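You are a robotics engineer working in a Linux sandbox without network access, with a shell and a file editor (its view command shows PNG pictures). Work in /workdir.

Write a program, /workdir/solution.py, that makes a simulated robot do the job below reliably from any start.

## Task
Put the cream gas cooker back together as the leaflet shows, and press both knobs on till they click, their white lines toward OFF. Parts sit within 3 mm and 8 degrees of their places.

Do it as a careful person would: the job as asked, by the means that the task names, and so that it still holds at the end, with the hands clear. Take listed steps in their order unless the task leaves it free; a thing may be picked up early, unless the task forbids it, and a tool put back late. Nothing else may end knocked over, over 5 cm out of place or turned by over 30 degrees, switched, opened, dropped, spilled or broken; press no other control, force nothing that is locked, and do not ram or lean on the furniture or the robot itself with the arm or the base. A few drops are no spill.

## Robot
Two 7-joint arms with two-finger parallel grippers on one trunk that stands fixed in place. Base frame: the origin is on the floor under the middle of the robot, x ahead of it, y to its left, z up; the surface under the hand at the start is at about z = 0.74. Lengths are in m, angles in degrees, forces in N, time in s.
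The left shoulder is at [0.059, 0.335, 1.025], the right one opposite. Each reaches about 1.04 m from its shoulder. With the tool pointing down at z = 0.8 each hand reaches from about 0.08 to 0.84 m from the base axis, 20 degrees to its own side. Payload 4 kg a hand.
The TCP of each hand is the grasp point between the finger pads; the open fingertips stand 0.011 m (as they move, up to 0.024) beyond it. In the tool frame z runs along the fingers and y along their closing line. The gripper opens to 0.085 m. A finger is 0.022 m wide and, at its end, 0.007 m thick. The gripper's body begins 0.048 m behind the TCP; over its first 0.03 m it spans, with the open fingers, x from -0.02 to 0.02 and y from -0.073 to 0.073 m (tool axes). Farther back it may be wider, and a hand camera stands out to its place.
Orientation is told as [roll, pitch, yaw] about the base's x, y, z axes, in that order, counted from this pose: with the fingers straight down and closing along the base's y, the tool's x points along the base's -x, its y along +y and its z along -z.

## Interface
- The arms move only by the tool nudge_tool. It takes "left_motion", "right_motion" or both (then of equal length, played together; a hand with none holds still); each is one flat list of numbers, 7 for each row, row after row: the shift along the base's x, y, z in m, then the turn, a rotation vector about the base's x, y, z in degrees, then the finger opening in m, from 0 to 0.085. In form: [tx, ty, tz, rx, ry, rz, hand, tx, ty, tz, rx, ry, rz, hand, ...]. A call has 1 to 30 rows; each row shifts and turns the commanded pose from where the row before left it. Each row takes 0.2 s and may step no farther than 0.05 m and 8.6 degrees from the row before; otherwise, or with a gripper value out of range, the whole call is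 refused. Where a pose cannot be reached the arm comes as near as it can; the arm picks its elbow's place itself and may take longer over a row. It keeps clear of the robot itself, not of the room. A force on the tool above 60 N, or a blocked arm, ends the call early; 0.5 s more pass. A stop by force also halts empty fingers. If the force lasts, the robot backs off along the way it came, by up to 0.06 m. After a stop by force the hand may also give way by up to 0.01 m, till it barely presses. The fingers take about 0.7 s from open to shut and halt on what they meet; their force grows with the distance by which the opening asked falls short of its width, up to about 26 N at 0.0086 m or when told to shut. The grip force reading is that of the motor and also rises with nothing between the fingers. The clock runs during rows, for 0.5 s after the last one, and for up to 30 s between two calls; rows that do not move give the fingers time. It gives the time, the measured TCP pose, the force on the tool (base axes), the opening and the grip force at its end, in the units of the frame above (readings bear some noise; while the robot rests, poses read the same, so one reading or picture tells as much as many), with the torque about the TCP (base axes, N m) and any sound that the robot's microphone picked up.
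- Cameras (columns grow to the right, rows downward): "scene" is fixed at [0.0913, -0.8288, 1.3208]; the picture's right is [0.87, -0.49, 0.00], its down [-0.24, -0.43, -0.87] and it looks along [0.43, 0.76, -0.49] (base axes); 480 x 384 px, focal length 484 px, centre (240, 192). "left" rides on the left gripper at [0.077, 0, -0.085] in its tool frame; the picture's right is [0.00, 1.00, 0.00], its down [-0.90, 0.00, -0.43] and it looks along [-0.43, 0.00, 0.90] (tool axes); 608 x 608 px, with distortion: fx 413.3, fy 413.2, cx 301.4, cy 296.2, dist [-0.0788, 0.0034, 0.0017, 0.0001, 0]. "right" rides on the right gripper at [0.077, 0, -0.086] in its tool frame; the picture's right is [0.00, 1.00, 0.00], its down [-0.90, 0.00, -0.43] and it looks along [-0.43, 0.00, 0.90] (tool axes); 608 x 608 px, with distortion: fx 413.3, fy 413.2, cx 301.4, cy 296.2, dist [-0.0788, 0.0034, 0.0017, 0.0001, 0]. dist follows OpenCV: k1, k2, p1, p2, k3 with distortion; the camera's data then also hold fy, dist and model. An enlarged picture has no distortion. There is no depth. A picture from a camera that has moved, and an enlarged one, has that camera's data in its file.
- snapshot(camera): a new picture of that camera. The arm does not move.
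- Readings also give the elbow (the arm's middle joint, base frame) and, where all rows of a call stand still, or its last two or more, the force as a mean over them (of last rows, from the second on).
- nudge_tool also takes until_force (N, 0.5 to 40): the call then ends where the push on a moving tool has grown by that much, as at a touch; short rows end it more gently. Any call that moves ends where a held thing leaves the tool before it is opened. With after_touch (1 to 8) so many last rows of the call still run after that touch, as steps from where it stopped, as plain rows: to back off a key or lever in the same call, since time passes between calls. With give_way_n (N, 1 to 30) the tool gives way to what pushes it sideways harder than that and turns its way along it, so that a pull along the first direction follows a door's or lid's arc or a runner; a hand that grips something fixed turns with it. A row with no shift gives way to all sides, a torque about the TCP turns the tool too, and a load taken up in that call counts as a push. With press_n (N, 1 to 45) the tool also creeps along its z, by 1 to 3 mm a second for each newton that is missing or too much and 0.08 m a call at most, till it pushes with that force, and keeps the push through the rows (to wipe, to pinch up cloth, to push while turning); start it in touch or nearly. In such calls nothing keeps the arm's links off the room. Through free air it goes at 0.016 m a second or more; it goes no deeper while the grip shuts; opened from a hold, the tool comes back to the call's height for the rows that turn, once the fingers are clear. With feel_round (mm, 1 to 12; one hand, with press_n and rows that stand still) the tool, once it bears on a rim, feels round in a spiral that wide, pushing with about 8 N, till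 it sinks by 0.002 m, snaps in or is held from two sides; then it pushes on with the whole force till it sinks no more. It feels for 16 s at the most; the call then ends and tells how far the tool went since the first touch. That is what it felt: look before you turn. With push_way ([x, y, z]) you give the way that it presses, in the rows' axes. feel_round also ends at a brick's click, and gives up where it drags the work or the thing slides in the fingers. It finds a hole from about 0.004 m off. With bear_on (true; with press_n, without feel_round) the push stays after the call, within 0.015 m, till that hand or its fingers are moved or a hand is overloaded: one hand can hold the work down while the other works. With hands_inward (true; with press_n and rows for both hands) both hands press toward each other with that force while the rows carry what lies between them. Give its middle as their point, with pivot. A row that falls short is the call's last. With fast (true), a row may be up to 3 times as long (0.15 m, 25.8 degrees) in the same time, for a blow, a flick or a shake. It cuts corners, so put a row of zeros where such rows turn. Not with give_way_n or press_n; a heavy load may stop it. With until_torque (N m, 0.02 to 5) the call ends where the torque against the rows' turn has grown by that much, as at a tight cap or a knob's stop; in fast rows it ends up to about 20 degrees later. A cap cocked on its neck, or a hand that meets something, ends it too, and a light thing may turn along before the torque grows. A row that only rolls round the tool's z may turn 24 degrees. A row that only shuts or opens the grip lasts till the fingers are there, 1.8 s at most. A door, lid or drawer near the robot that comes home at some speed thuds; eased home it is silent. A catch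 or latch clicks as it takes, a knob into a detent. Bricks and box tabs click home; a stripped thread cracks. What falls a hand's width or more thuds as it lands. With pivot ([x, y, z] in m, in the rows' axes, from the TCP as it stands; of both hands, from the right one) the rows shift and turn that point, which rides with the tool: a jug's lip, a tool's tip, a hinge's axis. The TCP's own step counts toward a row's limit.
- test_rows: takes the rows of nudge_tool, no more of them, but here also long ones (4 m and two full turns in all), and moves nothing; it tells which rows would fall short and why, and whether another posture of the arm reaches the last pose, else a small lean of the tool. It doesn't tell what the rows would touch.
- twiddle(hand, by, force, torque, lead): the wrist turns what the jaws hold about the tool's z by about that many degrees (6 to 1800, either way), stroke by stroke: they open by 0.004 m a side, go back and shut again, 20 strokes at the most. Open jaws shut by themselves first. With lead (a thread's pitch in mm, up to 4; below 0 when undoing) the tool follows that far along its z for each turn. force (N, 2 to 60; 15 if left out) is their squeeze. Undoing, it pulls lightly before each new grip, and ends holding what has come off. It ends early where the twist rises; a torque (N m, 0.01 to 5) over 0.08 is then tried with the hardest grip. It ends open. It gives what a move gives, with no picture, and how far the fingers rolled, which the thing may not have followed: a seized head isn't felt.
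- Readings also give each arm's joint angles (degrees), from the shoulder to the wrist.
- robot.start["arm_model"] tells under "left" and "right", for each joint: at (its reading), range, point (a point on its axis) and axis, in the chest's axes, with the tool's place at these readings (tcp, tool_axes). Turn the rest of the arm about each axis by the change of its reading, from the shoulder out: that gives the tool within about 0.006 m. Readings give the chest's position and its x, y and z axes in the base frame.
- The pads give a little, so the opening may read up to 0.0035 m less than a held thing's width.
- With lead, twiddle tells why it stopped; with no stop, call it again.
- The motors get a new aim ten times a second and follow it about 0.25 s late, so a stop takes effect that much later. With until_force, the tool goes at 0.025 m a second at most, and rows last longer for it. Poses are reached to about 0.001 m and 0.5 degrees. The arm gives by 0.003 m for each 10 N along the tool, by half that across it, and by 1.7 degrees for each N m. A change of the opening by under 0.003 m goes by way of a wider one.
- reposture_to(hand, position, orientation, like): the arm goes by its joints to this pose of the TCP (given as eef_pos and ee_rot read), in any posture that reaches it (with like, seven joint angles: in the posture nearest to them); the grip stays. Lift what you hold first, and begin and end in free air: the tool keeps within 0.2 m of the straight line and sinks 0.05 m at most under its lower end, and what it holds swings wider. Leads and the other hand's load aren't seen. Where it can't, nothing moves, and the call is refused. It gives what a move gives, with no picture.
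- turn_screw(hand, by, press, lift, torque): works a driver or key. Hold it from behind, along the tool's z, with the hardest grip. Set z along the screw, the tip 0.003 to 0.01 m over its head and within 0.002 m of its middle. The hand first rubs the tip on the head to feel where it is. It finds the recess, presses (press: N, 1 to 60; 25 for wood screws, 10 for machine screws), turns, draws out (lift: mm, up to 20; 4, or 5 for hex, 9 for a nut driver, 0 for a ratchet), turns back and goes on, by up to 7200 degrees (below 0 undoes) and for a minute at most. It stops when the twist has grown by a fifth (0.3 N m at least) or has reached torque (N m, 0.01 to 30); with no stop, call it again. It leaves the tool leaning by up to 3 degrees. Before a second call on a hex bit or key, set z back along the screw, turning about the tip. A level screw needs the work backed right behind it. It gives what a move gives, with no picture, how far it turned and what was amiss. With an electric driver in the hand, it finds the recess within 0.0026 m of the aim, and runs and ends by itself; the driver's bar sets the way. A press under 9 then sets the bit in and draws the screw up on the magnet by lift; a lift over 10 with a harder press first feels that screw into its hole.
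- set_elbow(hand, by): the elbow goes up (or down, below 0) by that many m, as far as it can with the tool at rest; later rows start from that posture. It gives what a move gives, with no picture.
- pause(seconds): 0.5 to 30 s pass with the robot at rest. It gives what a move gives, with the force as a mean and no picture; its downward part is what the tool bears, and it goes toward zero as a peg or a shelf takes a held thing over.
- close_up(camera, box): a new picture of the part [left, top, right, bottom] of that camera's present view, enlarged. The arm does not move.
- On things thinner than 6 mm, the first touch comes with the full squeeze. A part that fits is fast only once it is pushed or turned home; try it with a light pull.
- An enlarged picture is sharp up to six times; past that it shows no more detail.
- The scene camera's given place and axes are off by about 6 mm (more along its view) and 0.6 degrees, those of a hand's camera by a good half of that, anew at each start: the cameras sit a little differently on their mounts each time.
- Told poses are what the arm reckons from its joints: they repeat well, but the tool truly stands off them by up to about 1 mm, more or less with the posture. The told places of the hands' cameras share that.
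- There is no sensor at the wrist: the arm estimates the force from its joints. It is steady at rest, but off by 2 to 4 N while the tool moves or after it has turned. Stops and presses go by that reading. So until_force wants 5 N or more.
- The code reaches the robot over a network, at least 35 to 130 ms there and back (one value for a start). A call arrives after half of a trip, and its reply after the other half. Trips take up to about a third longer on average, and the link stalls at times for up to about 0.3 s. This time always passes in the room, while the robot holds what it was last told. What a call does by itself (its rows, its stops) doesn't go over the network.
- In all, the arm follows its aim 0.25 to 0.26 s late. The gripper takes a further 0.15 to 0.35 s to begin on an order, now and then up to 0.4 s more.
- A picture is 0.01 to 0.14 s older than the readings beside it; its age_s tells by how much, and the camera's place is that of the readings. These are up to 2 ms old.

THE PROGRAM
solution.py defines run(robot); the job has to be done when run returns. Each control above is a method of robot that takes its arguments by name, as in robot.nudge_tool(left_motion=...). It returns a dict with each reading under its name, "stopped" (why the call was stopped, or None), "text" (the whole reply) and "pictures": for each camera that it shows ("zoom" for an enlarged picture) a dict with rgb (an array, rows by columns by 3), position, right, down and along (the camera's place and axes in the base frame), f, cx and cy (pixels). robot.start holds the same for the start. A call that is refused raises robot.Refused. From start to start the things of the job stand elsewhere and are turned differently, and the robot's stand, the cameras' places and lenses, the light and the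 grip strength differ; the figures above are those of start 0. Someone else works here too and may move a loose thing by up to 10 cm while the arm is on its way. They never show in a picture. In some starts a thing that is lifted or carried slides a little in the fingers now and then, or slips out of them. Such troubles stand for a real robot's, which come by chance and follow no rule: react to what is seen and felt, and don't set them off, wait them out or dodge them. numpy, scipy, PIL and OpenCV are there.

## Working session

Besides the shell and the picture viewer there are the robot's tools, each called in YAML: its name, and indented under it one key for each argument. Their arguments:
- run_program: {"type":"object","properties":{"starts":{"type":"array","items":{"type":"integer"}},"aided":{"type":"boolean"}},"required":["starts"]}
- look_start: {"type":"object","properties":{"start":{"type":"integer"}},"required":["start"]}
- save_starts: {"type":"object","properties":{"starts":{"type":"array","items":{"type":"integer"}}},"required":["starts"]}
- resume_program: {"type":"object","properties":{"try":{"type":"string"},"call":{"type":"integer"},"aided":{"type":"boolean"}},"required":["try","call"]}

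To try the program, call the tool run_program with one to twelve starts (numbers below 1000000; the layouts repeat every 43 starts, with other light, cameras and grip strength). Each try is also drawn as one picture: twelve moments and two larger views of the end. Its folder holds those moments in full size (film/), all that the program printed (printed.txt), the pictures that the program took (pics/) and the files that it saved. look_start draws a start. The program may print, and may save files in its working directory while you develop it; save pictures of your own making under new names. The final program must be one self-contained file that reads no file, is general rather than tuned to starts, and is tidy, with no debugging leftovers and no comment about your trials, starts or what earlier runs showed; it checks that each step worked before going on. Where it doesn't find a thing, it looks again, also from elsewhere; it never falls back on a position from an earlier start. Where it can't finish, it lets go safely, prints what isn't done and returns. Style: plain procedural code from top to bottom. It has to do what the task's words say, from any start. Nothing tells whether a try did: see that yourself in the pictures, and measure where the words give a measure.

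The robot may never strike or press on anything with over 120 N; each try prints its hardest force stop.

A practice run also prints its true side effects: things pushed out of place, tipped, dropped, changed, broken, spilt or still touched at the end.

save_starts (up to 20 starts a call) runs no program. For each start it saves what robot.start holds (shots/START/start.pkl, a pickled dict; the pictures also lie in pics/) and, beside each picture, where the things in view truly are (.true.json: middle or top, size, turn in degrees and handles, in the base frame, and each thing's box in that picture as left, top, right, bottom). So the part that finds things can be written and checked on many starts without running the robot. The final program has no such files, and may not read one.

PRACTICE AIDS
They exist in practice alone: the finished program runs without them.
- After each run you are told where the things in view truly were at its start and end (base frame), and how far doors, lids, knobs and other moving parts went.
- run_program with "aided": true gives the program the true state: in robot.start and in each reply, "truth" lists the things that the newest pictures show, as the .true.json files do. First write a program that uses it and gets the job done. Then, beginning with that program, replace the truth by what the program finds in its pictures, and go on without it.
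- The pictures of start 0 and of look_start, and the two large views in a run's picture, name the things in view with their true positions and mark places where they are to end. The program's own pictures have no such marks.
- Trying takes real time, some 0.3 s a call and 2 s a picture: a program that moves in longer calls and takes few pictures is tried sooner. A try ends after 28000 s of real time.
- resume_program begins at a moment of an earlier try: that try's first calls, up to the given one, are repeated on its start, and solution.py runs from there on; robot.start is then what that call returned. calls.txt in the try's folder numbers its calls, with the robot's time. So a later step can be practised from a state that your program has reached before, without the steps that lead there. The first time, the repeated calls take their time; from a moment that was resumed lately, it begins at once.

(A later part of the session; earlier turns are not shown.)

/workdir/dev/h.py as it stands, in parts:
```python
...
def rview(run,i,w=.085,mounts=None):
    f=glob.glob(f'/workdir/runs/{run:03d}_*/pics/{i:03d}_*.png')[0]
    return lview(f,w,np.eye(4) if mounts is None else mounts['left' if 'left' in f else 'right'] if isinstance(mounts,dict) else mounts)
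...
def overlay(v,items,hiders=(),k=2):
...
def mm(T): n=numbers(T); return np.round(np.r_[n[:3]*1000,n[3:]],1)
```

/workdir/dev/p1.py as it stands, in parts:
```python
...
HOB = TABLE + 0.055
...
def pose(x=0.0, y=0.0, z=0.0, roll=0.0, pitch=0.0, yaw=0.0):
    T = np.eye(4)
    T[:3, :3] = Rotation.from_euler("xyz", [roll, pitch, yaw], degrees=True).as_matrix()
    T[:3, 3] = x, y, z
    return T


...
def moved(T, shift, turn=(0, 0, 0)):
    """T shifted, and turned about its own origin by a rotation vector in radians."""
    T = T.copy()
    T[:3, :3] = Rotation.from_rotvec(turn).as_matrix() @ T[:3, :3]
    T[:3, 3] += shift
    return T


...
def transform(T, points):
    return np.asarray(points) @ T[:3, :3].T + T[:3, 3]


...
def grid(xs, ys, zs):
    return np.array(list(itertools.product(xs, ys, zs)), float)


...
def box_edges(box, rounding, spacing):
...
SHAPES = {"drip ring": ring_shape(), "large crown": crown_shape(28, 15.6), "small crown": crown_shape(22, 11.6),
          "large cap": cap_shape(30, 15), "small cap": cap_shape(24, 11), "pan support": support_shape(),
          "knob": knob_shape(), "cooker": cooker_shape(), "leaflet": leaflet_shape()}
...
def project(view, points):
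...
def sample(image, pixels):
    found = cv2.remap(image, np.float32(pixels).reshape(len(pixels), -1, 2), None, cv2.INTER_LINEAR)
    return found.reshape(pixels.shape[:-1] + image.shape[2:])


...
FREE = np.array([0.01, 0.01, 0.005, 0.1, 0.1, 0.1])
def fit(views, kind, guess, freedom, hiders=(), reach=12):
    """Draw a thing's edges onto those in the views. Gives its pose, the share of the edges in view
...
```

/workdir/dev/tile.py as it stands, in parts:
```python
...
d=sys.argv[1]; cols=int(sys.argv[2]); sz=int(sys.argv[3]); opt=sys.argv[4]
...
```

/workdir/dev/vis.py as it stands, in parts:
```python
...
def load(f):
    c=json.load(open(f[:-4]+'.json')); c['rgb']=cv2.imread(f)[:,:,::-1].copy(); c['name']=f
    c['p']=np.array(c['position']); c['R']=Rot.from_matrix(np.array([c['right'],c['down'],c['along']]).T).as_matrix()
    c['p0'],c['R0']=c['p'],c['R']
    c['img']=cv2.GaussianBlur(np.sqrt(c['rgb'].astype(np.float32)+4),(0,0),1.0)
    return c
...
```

```bash
cd /workdir; ls runs/006_start0/pics/*.png | wc -l; ls runs/007_start0/pics/*.png | wc -l; ls runs/008_start0/pics/*.png | xargs -n1 basename | tr '\n' ' '; echo; ls runs/006_start0/pics/*.png | xargs -n1 basename | tr '\n' ' '; echo; ls runs/007_start0/pics/*.png | xargs -n1 basename | tr '\n' ' '; ls runs/008_start0; cat dev/cal.py dev/geo2.py dev/tile.py; python3 -c "
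import pickle;d=pickle.load(open('shots/0/start.pkl','rb'));print(d.keys());print(d['arm_model']);print(d['text'])"
```

```text
28
87
000_left.png 000_right.png 000_scene.png 003_right.png 004_scene.png 005_zoom.png 007_right.png 008_scene.png 009_zoom.png 011_right.png 012_scene.png 013_zoom.png 015_right.png 016_scene.png 017_zoom.png 019_right.png 021_right.png 025_right.png 027_right.png 031_right.png 032_zoom.png 035_right.png 039_right.png 043_left.png 045_left.png 049_left.png 051_left.png 054_left.png 055_zoom.png 059_left.png 063_left.png 066_right.png 069_right.png 072_right.png 075_right.png 078_right.png 079_zoom.png 083_right.png 087_right.png 090_left.png 093_left.png 096_left.png 099_left.png 102_left.png 103_zoom.png 107_left.png 111_left.png 114_left.png 116_left.png 120_left.png 122_left.png 126_left.png 127_zoom.png 131_left.png 134_left.png 138_right.png 140_right.png 143_right.png 146_right.png 149_right.png 150_zoom.png 154_right.png 157_right.png 161_right.png 163_right.png 166_right.png 168_right.png 172_right.png 173_zoom.png 176_right.png 179_right.png 183_left.png 185_left.png 188_left.png 191_left.png 194_left.png 195_zoom.png 198_left.png 202_left.png 205_left.png 207_left.png 211_left.png 213_left.png 216_left.png 217_zoom.png 221_left.png 223_left.png 225_left.png 227_left.png 230_left.png 234_right.png 236_right.png 239_right.png 241_right.png 245_right.png 246_zoom.png 249_right.png 251_right.png 253_right.png 255_right.png 259_right.png 
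000_left.png 000_right.png 000_scene.png 003_right.png 004_zoom.png 005_zoom.png 006_zoom.png 007_zoom.png 010_right.png 011_zoom.png 012_zoom.png 013_zoom.png 014_zoom.png 015_zoom.png 018_right.png 019_zoom.png 020_zoom.png 023_right.png 024_zoom.png 025_zoom.png 026_zoom.png 028_right.png 029_zoom.png 030_zoom.png 033_right.png 034_zoom.png 035_zoom.png 036_zoom.png 
000_left.png 000_right.png 000_scene.png 007_right.png 008_zoom.png 009_zoom.png 010_zoom.png 011_zoom.png 012_zoom.png 013_zoom.png 019_right.png 020_zoom.png 021_zoom.png 022_zoom.png 023_zoom.png 024_zoom.png 025_zoom.png 028_right.png 029_zoom.png 030_zoom.png 031_zoom.png 032_zoom.png 033_zoom.png 035_zoom.png 038_right.png 039_zoom.png 040_zoom.png 041_zoom.png 042_zoom.png 043_zoom.png 044_zoom.png 048_right.png 049_zoom.png 050_zoom.png 051_zoom.png 052_zoom.png 053_zoom.png 054_zoom.png 057_right.png 058_zoom.png 059_zoom.png 061_zoom.png 062_zoom.png 063_zoom.png 064_zoom.png 073_left.png 074_zoom.png 075_zoom.png 076_zoom.png 077_zoom.png 078_zoom.png 079_zoom.png 085_left.png 086_zoom.png 087_zoom.png 088_zoom.png 089_zoom.png 090_zoom.png 091_zoom.png 094_left.png 095_zoom.png 096_zoom.png 097_zoom.png 098_zoom.png 100_zoom.png 101_zoom.png 104_left.png 105_zoom.png 106_zoom.png 107_zoom.png 108_zoom.png 109_zoom.png 110_zoom.png 114_left.png 115_zoom.png 116_zoom.png 117_zoom.png 118_zoom.png 119_zoom.png 120_zoom.png 123_left.png 124_zoom.png 125_zoom.png 126_zoom.png 128_zoom.png 129_zoom.png 130_zoom.png calls.txt
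film
film.png
pics
printed.txt
solution.py
import sys; sys.path.insert(0,'dev')
from vis import *
fs=sorted(glob.glob('runs/007_start0/pics/*.png'))[3:]
obs=[]
for i in range(0,len(fs),7):
    h=0 if 'right' in fs[i] else 1
    for j in (0,1):
        c=load(fs[i+1+j]); b=brass(c)
        if b:
            a,ce=max(b,key=lambda t:t[0])
            if a>800: obs.append((h,j,c,ce)); 
def res(x):
    r=[]
    for h,j,c,ce in obs:
        fix(c,x[6+6*h:12+6*h]); P=x[3*j:3*j+3]
        r+=list((proj(c,P)[0]-ce)/c['f']*((P-c['p'])@c['R'][:,2])*1000)
    return np.r_[r,x[6:9]*50,x[12:15]*50,x[9:12]*20,x[15:18]*20]
s=least_squares(res,np.r_[.55,-.08,.8,.55,.08,.8,np.zeros(12)])
print(np.round(s.x[:6],4),np.round(s.x[6:]*1000,2))
for o,r in zip(obs,s.fun.reshape(-1,2)): print(o[0],o[1],o[2]['name'][-12:],np.round(r,2))
np.save('dev/cal7.npy',s.x)
import sys; sys.path.insert(0,'dev')
from vis import *
import warnings; warnings.simplefilter('ignore')
np.set_printoptions(suppress=True,linewidth=150)
fs=sorted(glob.glob('runs/007_start0/pics/*.png'))[3:]
obs=[]
def add(h,j,f):
    c=load(f); b=brass(c)
    if b:
        a,ce=max(b,key=lambda t:t[0])
        if a>200: obs.append((h,j,c,ce))
for i in range(0,len(fs),7):
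    for j in (0,1): add(0 if 'right' in fs[i] else 1,j,fs[i+1+j])
for j,i in((0,4),(1,5),(0,11),(1,12)): add(0,j,f'runs/006_start0/pics/{i:03d}_zoom.png')
for wf in (1e4,1):
  def res(x):
    r=[]
    for h,j,c,ce in obs:
        fix(c,x[6+7*h:13+7*h]); P=x[3*j:3*j+3]
        r+=list((proj(c,P)[0]-ce)/c['f']*((P-c['p'])@c['R'][:,2])*1000)
    return np.r_[r,x[6:9]*50,x[13:16]*50,x[9:12]*20,x[16:19]*20,x[12]*wf,x[19]*wf]
  s=least_squares(res,np.r_[.55,-.08,.8,.55,.08,.8,np.zeros(14)])
  print(np.round(s.x[:6],4),np.round(s.x[6:]*1000,2),s.cost)
  if wf>1: e=s.x[6:13]
def L(i):
    c=load(glob.glob(f'runs/006_start0/pics/{i:03d}*.png')[0]); fix(c,e); return c
def tri(cs,uvs):
    A=0;b=0
    for c,uv in zip(cs,uvs):
        d=ray(c,uv)[0]; M=np.eye(3)-np.outer(d,d); A=A+M; b=b+M@c['p']
    P=np.linalg.solve(A,b)
    for c,u in zip(cs,uvs): c['off']=0; c['off']=proj(c,P)[0]-u
    return P
ims=[]
V=[L(6),L(13)]; P=tri(V,[(273,279),(277,319)]); print(P)
t=fitc(V,[*P,.002],tag='spindle top',reaches=(.0004,.0003,.0003))
cs=[t,fitc(V,[*t[:2],t[2]-.001,.003],tag='sp ch',free=(2,3),reaches=(.0004,.0003)),fitc(V,[*t[:2],t[2]-.011,.009],tag='collar'),fitc(V,[*t[:2],t[2]-.014,.009],tag='collar foot',near=1,free=(2,))]
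ims+=[draw(c,[circ(*k,n=30)[0] for k in cs]) for c in V]
un=lambda u,v:(607-u*608/480,607-v*608/480)
# cups
c=L(15)
for u in (149,330):
    P=onz(c,un(u,218),.796)[0]
    t=fitc([c],[*P,.0065],tag='cup in',free=(0,1,3)); t2=fitc([c],[*t[:3],.0087],tag='cup out',free=(3,)); fitc([c],[*t[:2],.79,t2[3]],tag='cup foot',near=1,free=(2,)); 
    t3=fitc([c],[*t[:2],.79,.005],tag='cup bottom',near=-1,free=(3,))
ims+=[draw(c,[circ(*k,n=30)[0] for k in (t,t2,t3)])]
c=L(3)
for u in ((103,221),(227,221),(255,221),(380,221),(78,349),(225,351),(258,351),(405,349)):
    fitc([c],[*onz(c,un(*u),.796)[0],.0087],tag='cup',free=(0,1),reaches=(.002,.001,.001))
print('corners',np.round(onz(c,[un(*u) for u in((92,211),(391,211),(46,444),(437,444))],.79),4))
# ring
V=[L(19),L(29)]; P=tri(V,[un(250,240),un(252,246)]); t=fitc(V,[*P,.021],tag='ring hole',reaches=(.002,.001,.0005))
cs=[t,fitc(V,[*t[:2],t[2]+.016,.0565],tag='ring out',reaches=(.0015,.001,.0007))]; cs+=[fitc(V,[*cs[1][:3],.0535],tag='ring in',reaches=(.001,.001,.0007)),fitc(V,[*t[:3],.052],tag='floor',near=-1,free=(2,3))]
ims+=[draw(c,[circ(*k)[0] for k in cs]) for c in V]
V=[L(24),L(34)]; P=tri(V,[un(243,235),un(241,209)]); t=fitc(V,[*P,.016],tag='crown hole',reaches=(.002,.001,.0005))
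cs=[t,fitc(V,[*t[:3],.028],tag='crown out'),fitc(V,[*t[:2],t[2]-.02,.016],tag='hole foot',near=-1,free=(3,))]
ims+=[draw(c,[circ(*k)[0] for k in cs]) for c in V]
V=[L(20),L(30)]; print('line in',tri(V,[un(257,241),un(255,207)]),'out',tri(V,[un(276,333),un(282,281)]))
V=[L(26),L(36)]
for a,b in (((178,222),(182,197)),((292,208),(298,189)),((235,275),(236,230)),((235,166),(247,157)),((231,77),(251,116)),((55,237),(62,208)),((406,203),(409,186)),((87,117),(110,157)),((391,86),(399,141)),((62,423),(27,365)),((428,384),(428,339)),((238,388),(226,309))):
    P=tri(V,[un(*a),un(*b)]); print(np.round(Rot.from_euler('z',-7,degrees=True).apply(P-[.638,-.247,.74])*1000,1))
tile(ims,4,480)
np.save('dev/e0.npy',e)
import sys,cv2,numpy as np,glob
# usage: tile.py dir cols size rot ids...
d=sys.argv[1]; cols=int(sys.argv[2]); sz=int(sys.argv[3]); opt=sys.argv[4]
ims=[]
for i in sys.argv[5:]:
    for f in sorted(glob.glob(f'{d}/{i}*.png')):
        im=cv2.imread(f)
        if 'r' in opt: im=im[::-1,::-1].copy()
        if 'g' in opt: im=(255*(im/255.)**.55).astype(np.uint8)
        im=cv2.resize(im,(sz,sz),interpolation=cv2.INTER_AREA if sz<im.shape[0] else cv2.INTER_CUBIC)
        cv2.putText(im,f.split('/')[-1][:-4],(5,18),0,.55,(0,255,255),1); ims.append(im)
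while len(ims)%cols: ims.append(ims[0]*0)
cv2.imwrite('/workdir/dev/t.png',np.vstack([np.hstack(ims[i:i+cols]) for i in range(0,len(ims),cols)]))
dict_keys(['stopped', 'text', 'time', 'left_eef_pos', 'left_ee_rot', 'left_contact_force', 'left_wrist_torque', 'left_gripper_width', 'left_gripper_force', 'left_joint angles', 'left_elbow', 'right_eef_pos', 'right_ee_rot', 'right_contact_force', 'right_wrist_torque', 'right_gripper_width', 'right_gripper_force', 'right_joint angles', 'right_elbow', 'chest position', 'chest axes', 'pictures', 'arm_model'])
{'left': {'at': [-15.11, 17.02, -28.98, 91.02, 8.33, 74.08, 164.93], 'range': [[-175.0, 175.0], [-126.0, 126.0], [-175.0, 175.0], [2.0, 145.0], [-175.0, 175.0], [-117.0, 117.0], [-175.0, 175.0]], 'point': [[0.06, 0.33, -0.1284], [0.0586, 0.3352, 0.0], [0.1164, 0.3574, 0.2012], [0.1745, 0.3673, 0.4032], [0.3666, 0.3088, 0.3472], [0.465, 0.2821, 0.3183], [0.465, 0.2815, 0.1508]], 'axis': [[0.0, 0.0, -1.0], [-0.2607, 0.9654, 0.0], [0.2826, 0.0763, 0.9562], [0.2191, 0.9653, -0.1418], [0.9287, -0.251, -0.2732], [0.2602, 0.9656, -0.0024], [0.0004, -0.0026, -1.0]], 'slides': [False, False, False, False, False, False, False], 'tcp': [0.465, 0.2811, 0.0088], 'tool_axes': [[-1.0, 0.0003, -0.0004], [0.0003, 1.0, -0.0026], [0.0004, -0.0026, -1.0]]}, 'right': {'at': [8.25, 20.7, -30.68, 78.93, 10.39, 83.29, 141.45], 'range': [[-175.0, 175.0], [-126.0, 126.0], [-175.0, 175.0], [2.0, 145.0], [-175.0, 175.0], [-117.0, 117.0], [-175.0, 175.0]], 'point': [[0.06, -0.33, -0.1284], [0.0608, -0.3353, 0.0], [0.1353, -0.331, 0.1968], [0.2051, -0.3153, 0.3948], [0.3632, -0.1814, 0.3712], [0.4454, -0.1158, 0.3586], [0.4449, -0.1156, 0.1912]], 'axis': [[0.0, 0.0, 1.0], [-0.1434, 0.9897, 0.0], [-0.3498, -0.0507, -0.9355], [-0.5957, 0.7827, 0.1803], [-0.7768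, -0.6185, 0.1186], [-0.6227, 0.7824, 0.0013], [0.0022, 0.0001, 1.0]], 'slides': [False, False, False, False, False, False, False], 'tcp': [0.4446, -0.1157, 0.0491], 'tool_axes': [[-1.0, 0.0005, 0.0022], [0.0005, 1.0, -0.0001], [-0.0022, -0.0001, -1.0]]}}
time: 0.0
left_eef_pos: [0.4651, 0.2807, 1.0334]
left_ee_rot: [-0.1, 0.0, 0.0]
left_contact_force: [0.0, 0.0, 0.0]
left_wrist_torque: [0.0, 0.0, 0.0]
left_gripper_width: 0.0852
left_gripper_force: 0.1
left_joint angles: [-15.1, 17.0, -29.0, 91.0, 8.3, 74.1, 164.9]
left_elbow: [0.1749, 0.3669, 1.428]
right_eef_pos: [0.4444, -0.1157, 1.0739]
right_ee_rot: [0.0, 0.1, 0.0]
right_contact_force: [0.0, 0.0, 0.0]
right_wrist_torque: [0.0, 0.0, 0.0]
right_gripper_width: 0.0852
right_gripper_force: 0.1
right_joint angles: [8.2, 20.7, -30.7, 78.9, 10.4, 83.3, 141.5]
right_elbow: [0.205, -0.3149, 1.4199]
chest position: [-0.0001, 0.0, 1.0249]
chest axes: [[1.0, -0.0002, 0.0], [0.0002, 1.0, 0.0], [0.0, 0.0, 1.0]]
```

View /workdir/start0/pics/000_scene.png

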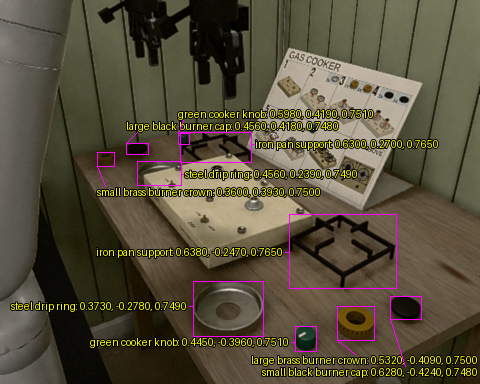

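```bash
cd /workdir; python3 dev/tile.py runs/006_start0/pics 4 400 rg 003 004 005 006 010 011 012 013 014 015 020 026; cat runs/006_start0/pics/004_zoom.json
```

```text
{"position": [0.4324, -0.0002, 1.1028], "right": [0.0009, 1.0, -0.0009], "down": [0.9039, -0.0005, 0.4277], "along": [0.4277, -0.0011, -0.9039], "f": 2358.9, "cx": 895.7, "cy": 546.7, "age_s": 0.11}
```

View /workdir/dev/t.png

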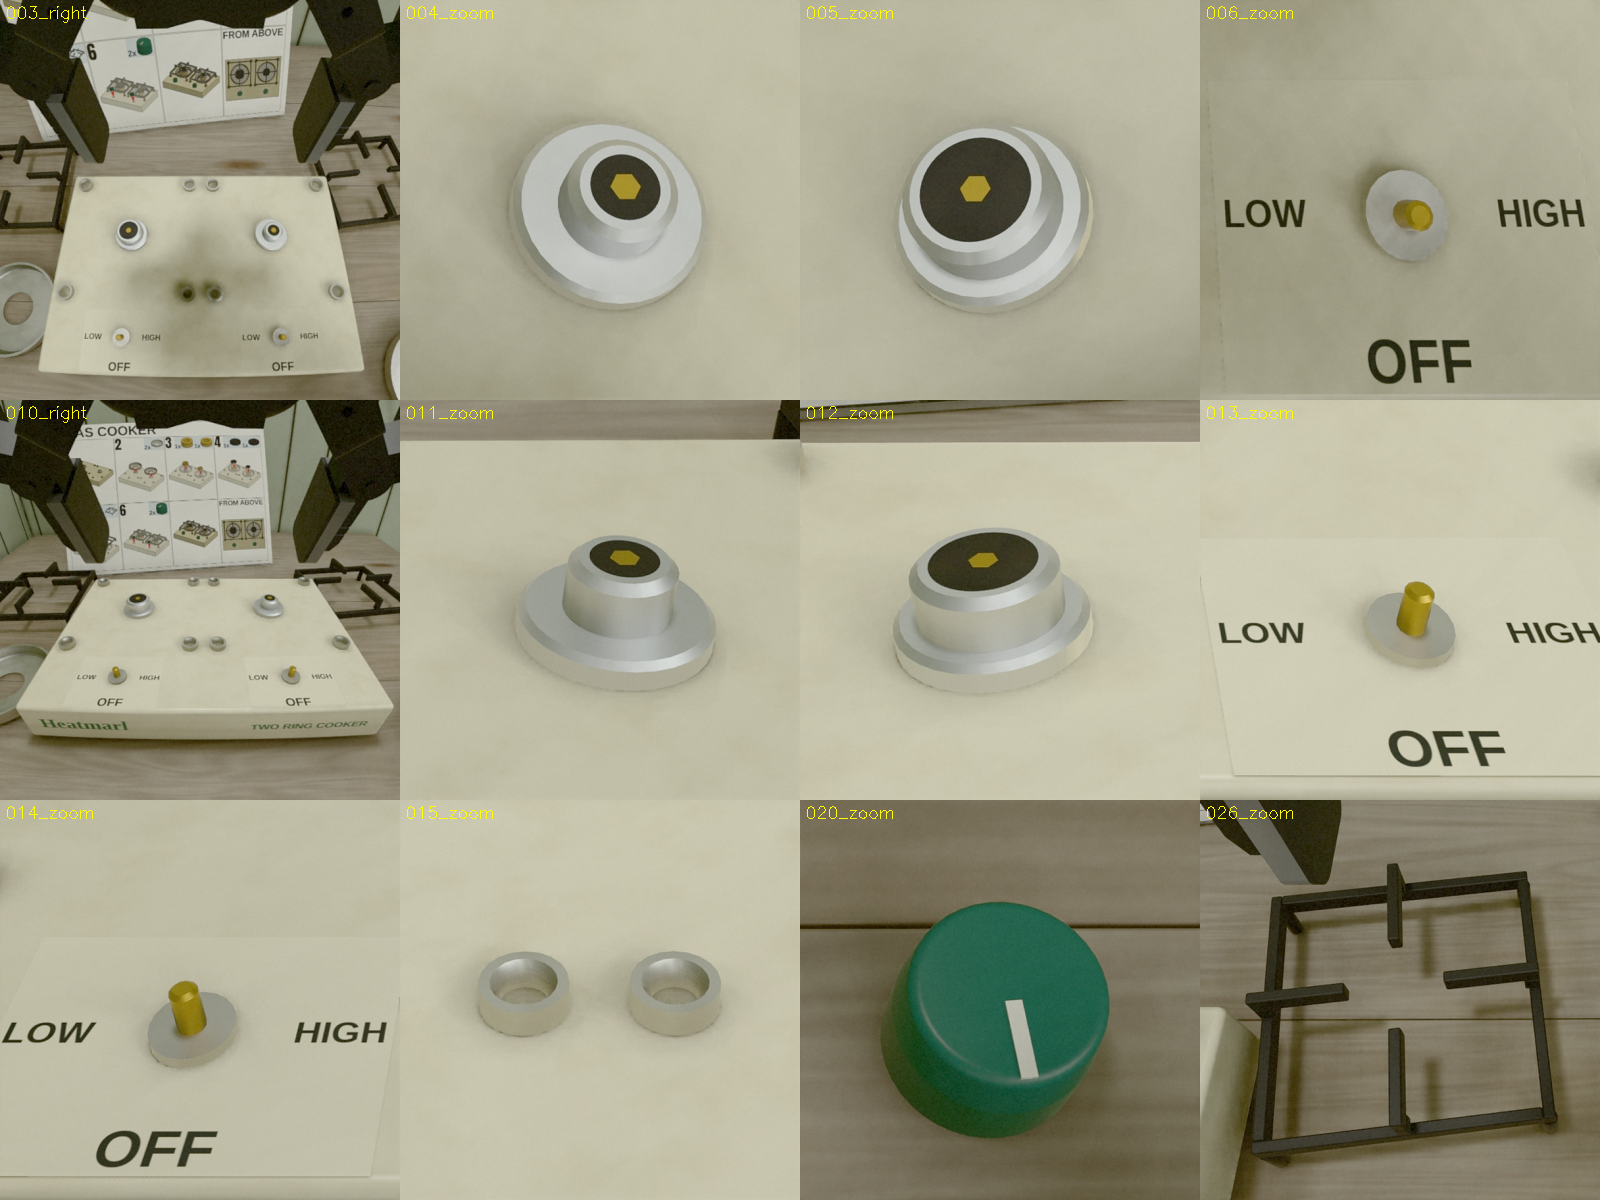

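```bash
cd /workdir; cat > dev/t2.py <<'E'
from h import *
KEY=np.vstack([grid([-.1125,-.068,0,.068],[-.15,-.083,0,.083,.15],[.008])])
def calibrate(views,guess,foc=False):
    seen=[]
    for v in views:
        T,m,s=fit([v],'cooker',guess,FREE,reach=16); 
        print(v['name'][-14:],mm(v['hand']),mm(T),round(m,2),round(s,2))
        px=project(v,transform(T,KEY)); keep=sample(v['free'],px)>0
        if m>.4: seen.append((v,KEY[keep],px[keep]))
    def res(x):
        M=moved(np.eye(4),x[:3],x[3:6]); T=pose(x[6],x[7],HOB,yaw=x[8])
        return np.concatenate([(project(dict(v,pose=v['told']@M,focal=v['focal']*(1+x[9])),transform(T,k))-p).ravel() for v,k,p in seen]+[x[:3]/.004,x[3:6]/.008,[x[9]/(.02 if foc else 1e-6)]])
    s=least_squares(res,np.r_[np.zeros(6),guess[:2,3],0,0],loss='soft_l1',x_scale='jac')
    print('cal',s.x[:3]*1000,np.degrees(s.x[3:6]),s.x[6:8]*1000,s.x[8],s.x[9],'rms',np.sqrt(np.mean(s.fun**2)))
    return moved(np.eye(4),s.x[:3],s.x[3:6]),pose(*s.x[6:8],HOB,yaw=s.x[8])
if __name__=='__main__':
  M={}
  for h,l in (('right',[(7,i) for i in (7,19,28,38,48,57)]+[(6,3),(6,10)]),('left',[(7,i) for i in (73,85,94,104,114,123)])):
    V=[rview(*a) for a in l]; T=pose(.54,0,HOB)
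    for k in range(2):
        M[h],T=calibrate(V,T)
        for v in V: v['pose']=v['told']@M[h]
    calibrate(V,T,True)
  pickle.dump(M,open('/workdir/dev/M0.pkl','wb'))
E
cd dev; python3 t2.py
```

```text
/007_right.png [512.4  -0.2 997.5  -0.    0.1  -0. ] [538.4  -0.3 791.6  -0.2   0.5  -0. ] 0.75 1.0
/019_right.png [530.    0.1 920.3  -0.    0.1  -0. ] [538.2  -0.4 791.9  -0.1   0.8   0. ] 0.75 0.94
/028_right.png [515.8 -15.6 959.    0.2  -0.3 -45.1] [538.6   0.3 791.9  -0.2   0.7  -0.1] 0.75 0.86
/038_right.png [499.7 -13.4 998.3  -0.1  -0.2 -89.8] [539.    0.4 792.    0.3   0.7   0. ] 0.78 0.92
/048_right.png [ 486.   -14.7  958.5    0.2    0.  -135.2] [540.2   0.3 791.8  -0.    0.6  -0. ] 0.83 0.94
/057_right.png [ 483.3   -0.6  979.1   -0.3   -0.1 -179.8] [540.3  -0.2 792.2   0.1   0.5  -0. ] 0.79 0.96
/003_right.png [ 508.8   -0.4 1017.3   -0.1    0.1   -0.1] [538.5   0.1 792.6  -0.1   0.5  -0. ] 0.73 1.0
/010_right.png [362.8   0.5 959.5   0.3 -30.1   0. ] [539.1  -1.  791.3  -0.2   0.1  -0.1] 0.71 1.0
cal [-0.86  1.89 -2.23] [-0.05  0.25 -0.24] [539.24  -0.15] 0.3177773402728945 -2.9444076048439334e-10 rms 0.5815370155778469
/007_right.png [512.4  -0.2 997.5  -0.    0.1  -0. ] [539.4   0.1 794.6  -0.1   0.5   0.3] 0.74 1.0
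/019_right.png [530.    0.1 920.3  -0.    0.1  -0. ] [539.2  -0.3 794.8   0.    0.8   0.4] 0.75 0.94
/028_right.png [515.8 -15.6 959.    0.2  -0.3 -45.1] [539.3  -0.2 794.8  -0.5   0.6   0.1] 0.72 0.86
/038_right.png [499.7 -13.4 998.3  -0.1  -0.2 -89.8] [539.1  -0.4 795.    0.3   0.6   0.4] 0.78 0.92
/048_right.png [ 486.   -14.7  958.5    0.2    0.  -135.2] [539.5  -0.2 794.7  -0.2   0.6   0.3] 0.83 0.94
/057_right.png [ 483.3   -0.6  979.1   -0.3   -0.1 -179.8] [539.3  -0.1 795.1  -0.    0.6   0.3] 0.8 0.96
/003_right.png [ 508.8   -0.4 1017.3   -0.1    0.1   -0.1] [539.2   0.4 794.7  -0.7   1.7   0.3] 0.63 1.0
/010_right.png [362.8   0.5 959.5   0.3 -30.1   0. ] [538.5  -0.4 794.4  -0.2   0.    0.3] 0.72 1.0
cal [-1.25  1.61 -2.28] [-0.12  0.31 -0.14] [539.21  -0.26] 0.24720104160297274 -2.6694536565927533e-10 rms 0.627236421055999
/007_right.png [512.4  -0.2 997.5  -0.    0.1  -0. ] [539.5   0.  794.6   0.    0.4   0.2] 0.74 1.0
/019_right.png [530.    0.1 920.3  -0.    0.1  -0. ] [539.2  -0.4 794.9   0.1   0.7   0.3] 0.75 0.94
/028_right.png [515.8 -15.6 959.    0.2  -0.3 -45.1] [539.3  -0.2 794.8  -0.5   0.5   0.1] 0.73 0.86
/038_right.png [499.7 -13.4 998.3  -0.1  -0.2 -89.8] [539.1  -0.5 795.    0.2   0.5   0.3] 0.78 0.92
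/048_right.png [ 486.   -14.7  958.5    0.2    0.  -135.2] [539.4  -0.2 794.8  -0.3   0.6   0.2] 0.83 0.94
/057_right.png [ 483.3   -0.6  979.1   -0.3   -0.1 -179.8] [539.2  -0.1 795.   -0.1   0.6   0.2] 0.79 0.96
/003_right.png [ 508.8   -0.4 1017.3   -0.1    0.1   -0.1] [539.4   0.4 794.9  -0.6   1.5   0.2] 0.63 1.0
/010_right.png [362.8   0.5 959.5   0.3 -30.1   0. ] [538.5  -0.4 794.5  -0.1  -0.1   0.3] 0.72 1.0
cal [-1.23  1.59 -1.48] [-0.12  0.3  -0.13] [539.21  -0.27] 0.23907821228065948 -0.003059141056409315 rms 0.6167151130061077
s/073_left.png [512.7  -0.1 997.4  -0.1   0.    0.3] [541.2   0.5 784.5  -0.    0.1   0. ] 0.77 1.0
s/085_left.png [529.9   0.  919.6  -0.2  -0.3  -0.2] [540.7   0.5 784.6  -0.1   0.1   0. ] 0.74 0.96
s/094_left.png [515.4  14.4 958.8   0.2   0.   45.2] [540.2   0.9 784.6   0.3   0.4   0.1] 0.77 0.87
s/104_left.png [500.2  12.6 997.5   0.   -0.3  89.8] [539.9   1.2 784.7   0.1   0.5   0. ] 0.82 0.92
s/114_left.png [485.9  15.4 958.8   0.   -0.1 134.9] [539.5   0.3 784.1   0.4   0.6   0.1] 0.81 0.95
s/123_left.png [ 483.9   -0.4  978.1    0.3   -0.  -180. ] [539.4  -0.3 784.2   0.1   0.7   0. ] 0.8 0.98
cal [-0.45  5.28 -9.38] [0.32 0.   0.04] [540.17   0.13] 0.004597365044112423 -2.258030425722541e-10 rms 0.3574770481334446
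s/073_left.png [512.7  -0.1 997.4  -0.1   0.    0.3] [540.3   0.1 794.7  -0.    0.4  -0. ] 0.77 1.0
s/085_left.png [529.9   0.  919.6  -0.2  -0.3  -0.2] [540.1   0.2 794.8  -0.1   0.7  -0. ] 0.79 0.96
s/094_left.png [515.4  14.4 958.8   0.2   0.   45.2] [540.1   0.1 794.9  -0.1   0.6   0. ] 0.78 0.86
s/104_left.png [500.2  12.6 997.5   0.   -0.3  89.8] [540.3   0.2 795.   -0.2   0.5  -0. ] 0.81 0.92
s/114_left.png [485.9  15.4 958.8   0.   -0.1 134.9] [540.3   0.  794.8   0.    0.5   0. ] 0.8 0.95
s/123_left.png [ 483.9   -0.4  978.1    0.3   -0.  -180. ] [540.2   0.1 794.9   0.1   0.4   0. ] 0.8 0.98
cal [-0.46  5.05 -9.44] [ 0.26  0.02 -0.03] [540.16   0.16] 0.05952517370050002 -3.3730816047501283e-10 rms 0.3745327142004276
s/073_left.png [512.7  -0.1 997.4  -0.1   0.    0.3] [540.3   0.2 794.7  -0.    0.4   0. ] 0.77 1.0
s/085_left.png [529.9   0.  919.6  -0.2  -0.3  -0.2] [540.1   0.2 794.8  -0.1   0.6   0. ] 0.78 0.96
s/094_left.png [515.4  14.4 958.8   0.2   0.   45.2] [540.1   0.1 794.9  -0.1   0.5   0.1] 0.78 0.86
s/104_left.png [500.2  12.6 997.5   0.   -0.3  89.8] [540.3   0.3 795.1  -0.2   0.5   0.1] 0.81 0.92
s/114_left.png [485.9  15.4 958.8   0.   -0.1 134.9] [540.3   0.1 794.8   0.1   0.5   0.1] 0.8 0.95
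s/123_left.png [ 483.9   -0.4  978.1    0.3   -0.  -180. ] [540.2   0.1 794.8   0.1   0.5   0.1] 0.8 0.98
cal [-0.48  5.   -8.04] [ 0.26  0.02 -0.01] [540.17   0.15] 0.044274484310318156 -0.005424598096030344 rms 0.35721852554869515
```

```bash
cd /workdir/dev; cat > t3.py <<'E'
from h import *
import p1
M=pickle.load(open('M0.pkl','rb'))
l=[(7,i) for i in (7,19,28,38,48,57,73,85,94,104,114,123)]+[(6,3),(6,10)]
V=[rview(*a,mounts=M) for a in l]
E=SHAPES['cooker']['edges']; nb=len(box_edges((-149, 85, -170, 170, -50, 0),4,60))
SHAPES['cooker']['edges']=E[nb:]
Ts=[]
for v in V:
    T,m,s=fit([v],'cooker',pose(.54,0,HOB),FREE,reach=3); print(mm(T),m); Ts.append(T)
SHAPES['cooker']['edges']=E
ims=[overlay(V[i],[('cooker',pose(.54,0,HOB))],k=3) for i in (7,11)]
cv2.imwrite('t.png',np.vstack([i[:1150] for i in ims])[:, :])
E
python3 t3.py
```

```text
[539.5   0.  794.6   0.1   0.5   0.3] 0.7425910245554614
[539.4  -0.4 795.   -0.   -0.3   0.2] 0.6484098939929329
[539.3  -0.3 794.9  -0.1   0.4   0.2] 0.7485380116959064
[539.1  -0.5 795.    0.2   0.5   0.3] 0.7769156159068865
[539.4  -0.2 794.7  -0.3   0.6   0.2] 0.8330206378986866
[539.2  -0.1 795.   -0.1   0.6   0.2] 0.7940647482014388
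[540.3   0.2 794.8  -0.    0.4   0. ] 0.7656116338751069
[540.1   0.2 794.8  -0.1   0.6   0.1] 0.7776809067131648
[540.1   0.1 794.9  -0.    0.6   0.1] 0.7737737737737738
[540.3   0.3 795.   -0.2   0.5   0.1] 0.8136272545090181
[540.3   0.1 794.8   0.1   0.5   0.1] 0.8030447193149381
[540.2   0.1 794.8   0.1   0.5   0.1] 0.8016014234875445
[539.6   0.5 795.5   0.1   0.5   0.2] 0.7312286689419796
[538.5  -0.4 794.6  -0.1  -0.    0.3] 0.71875
```

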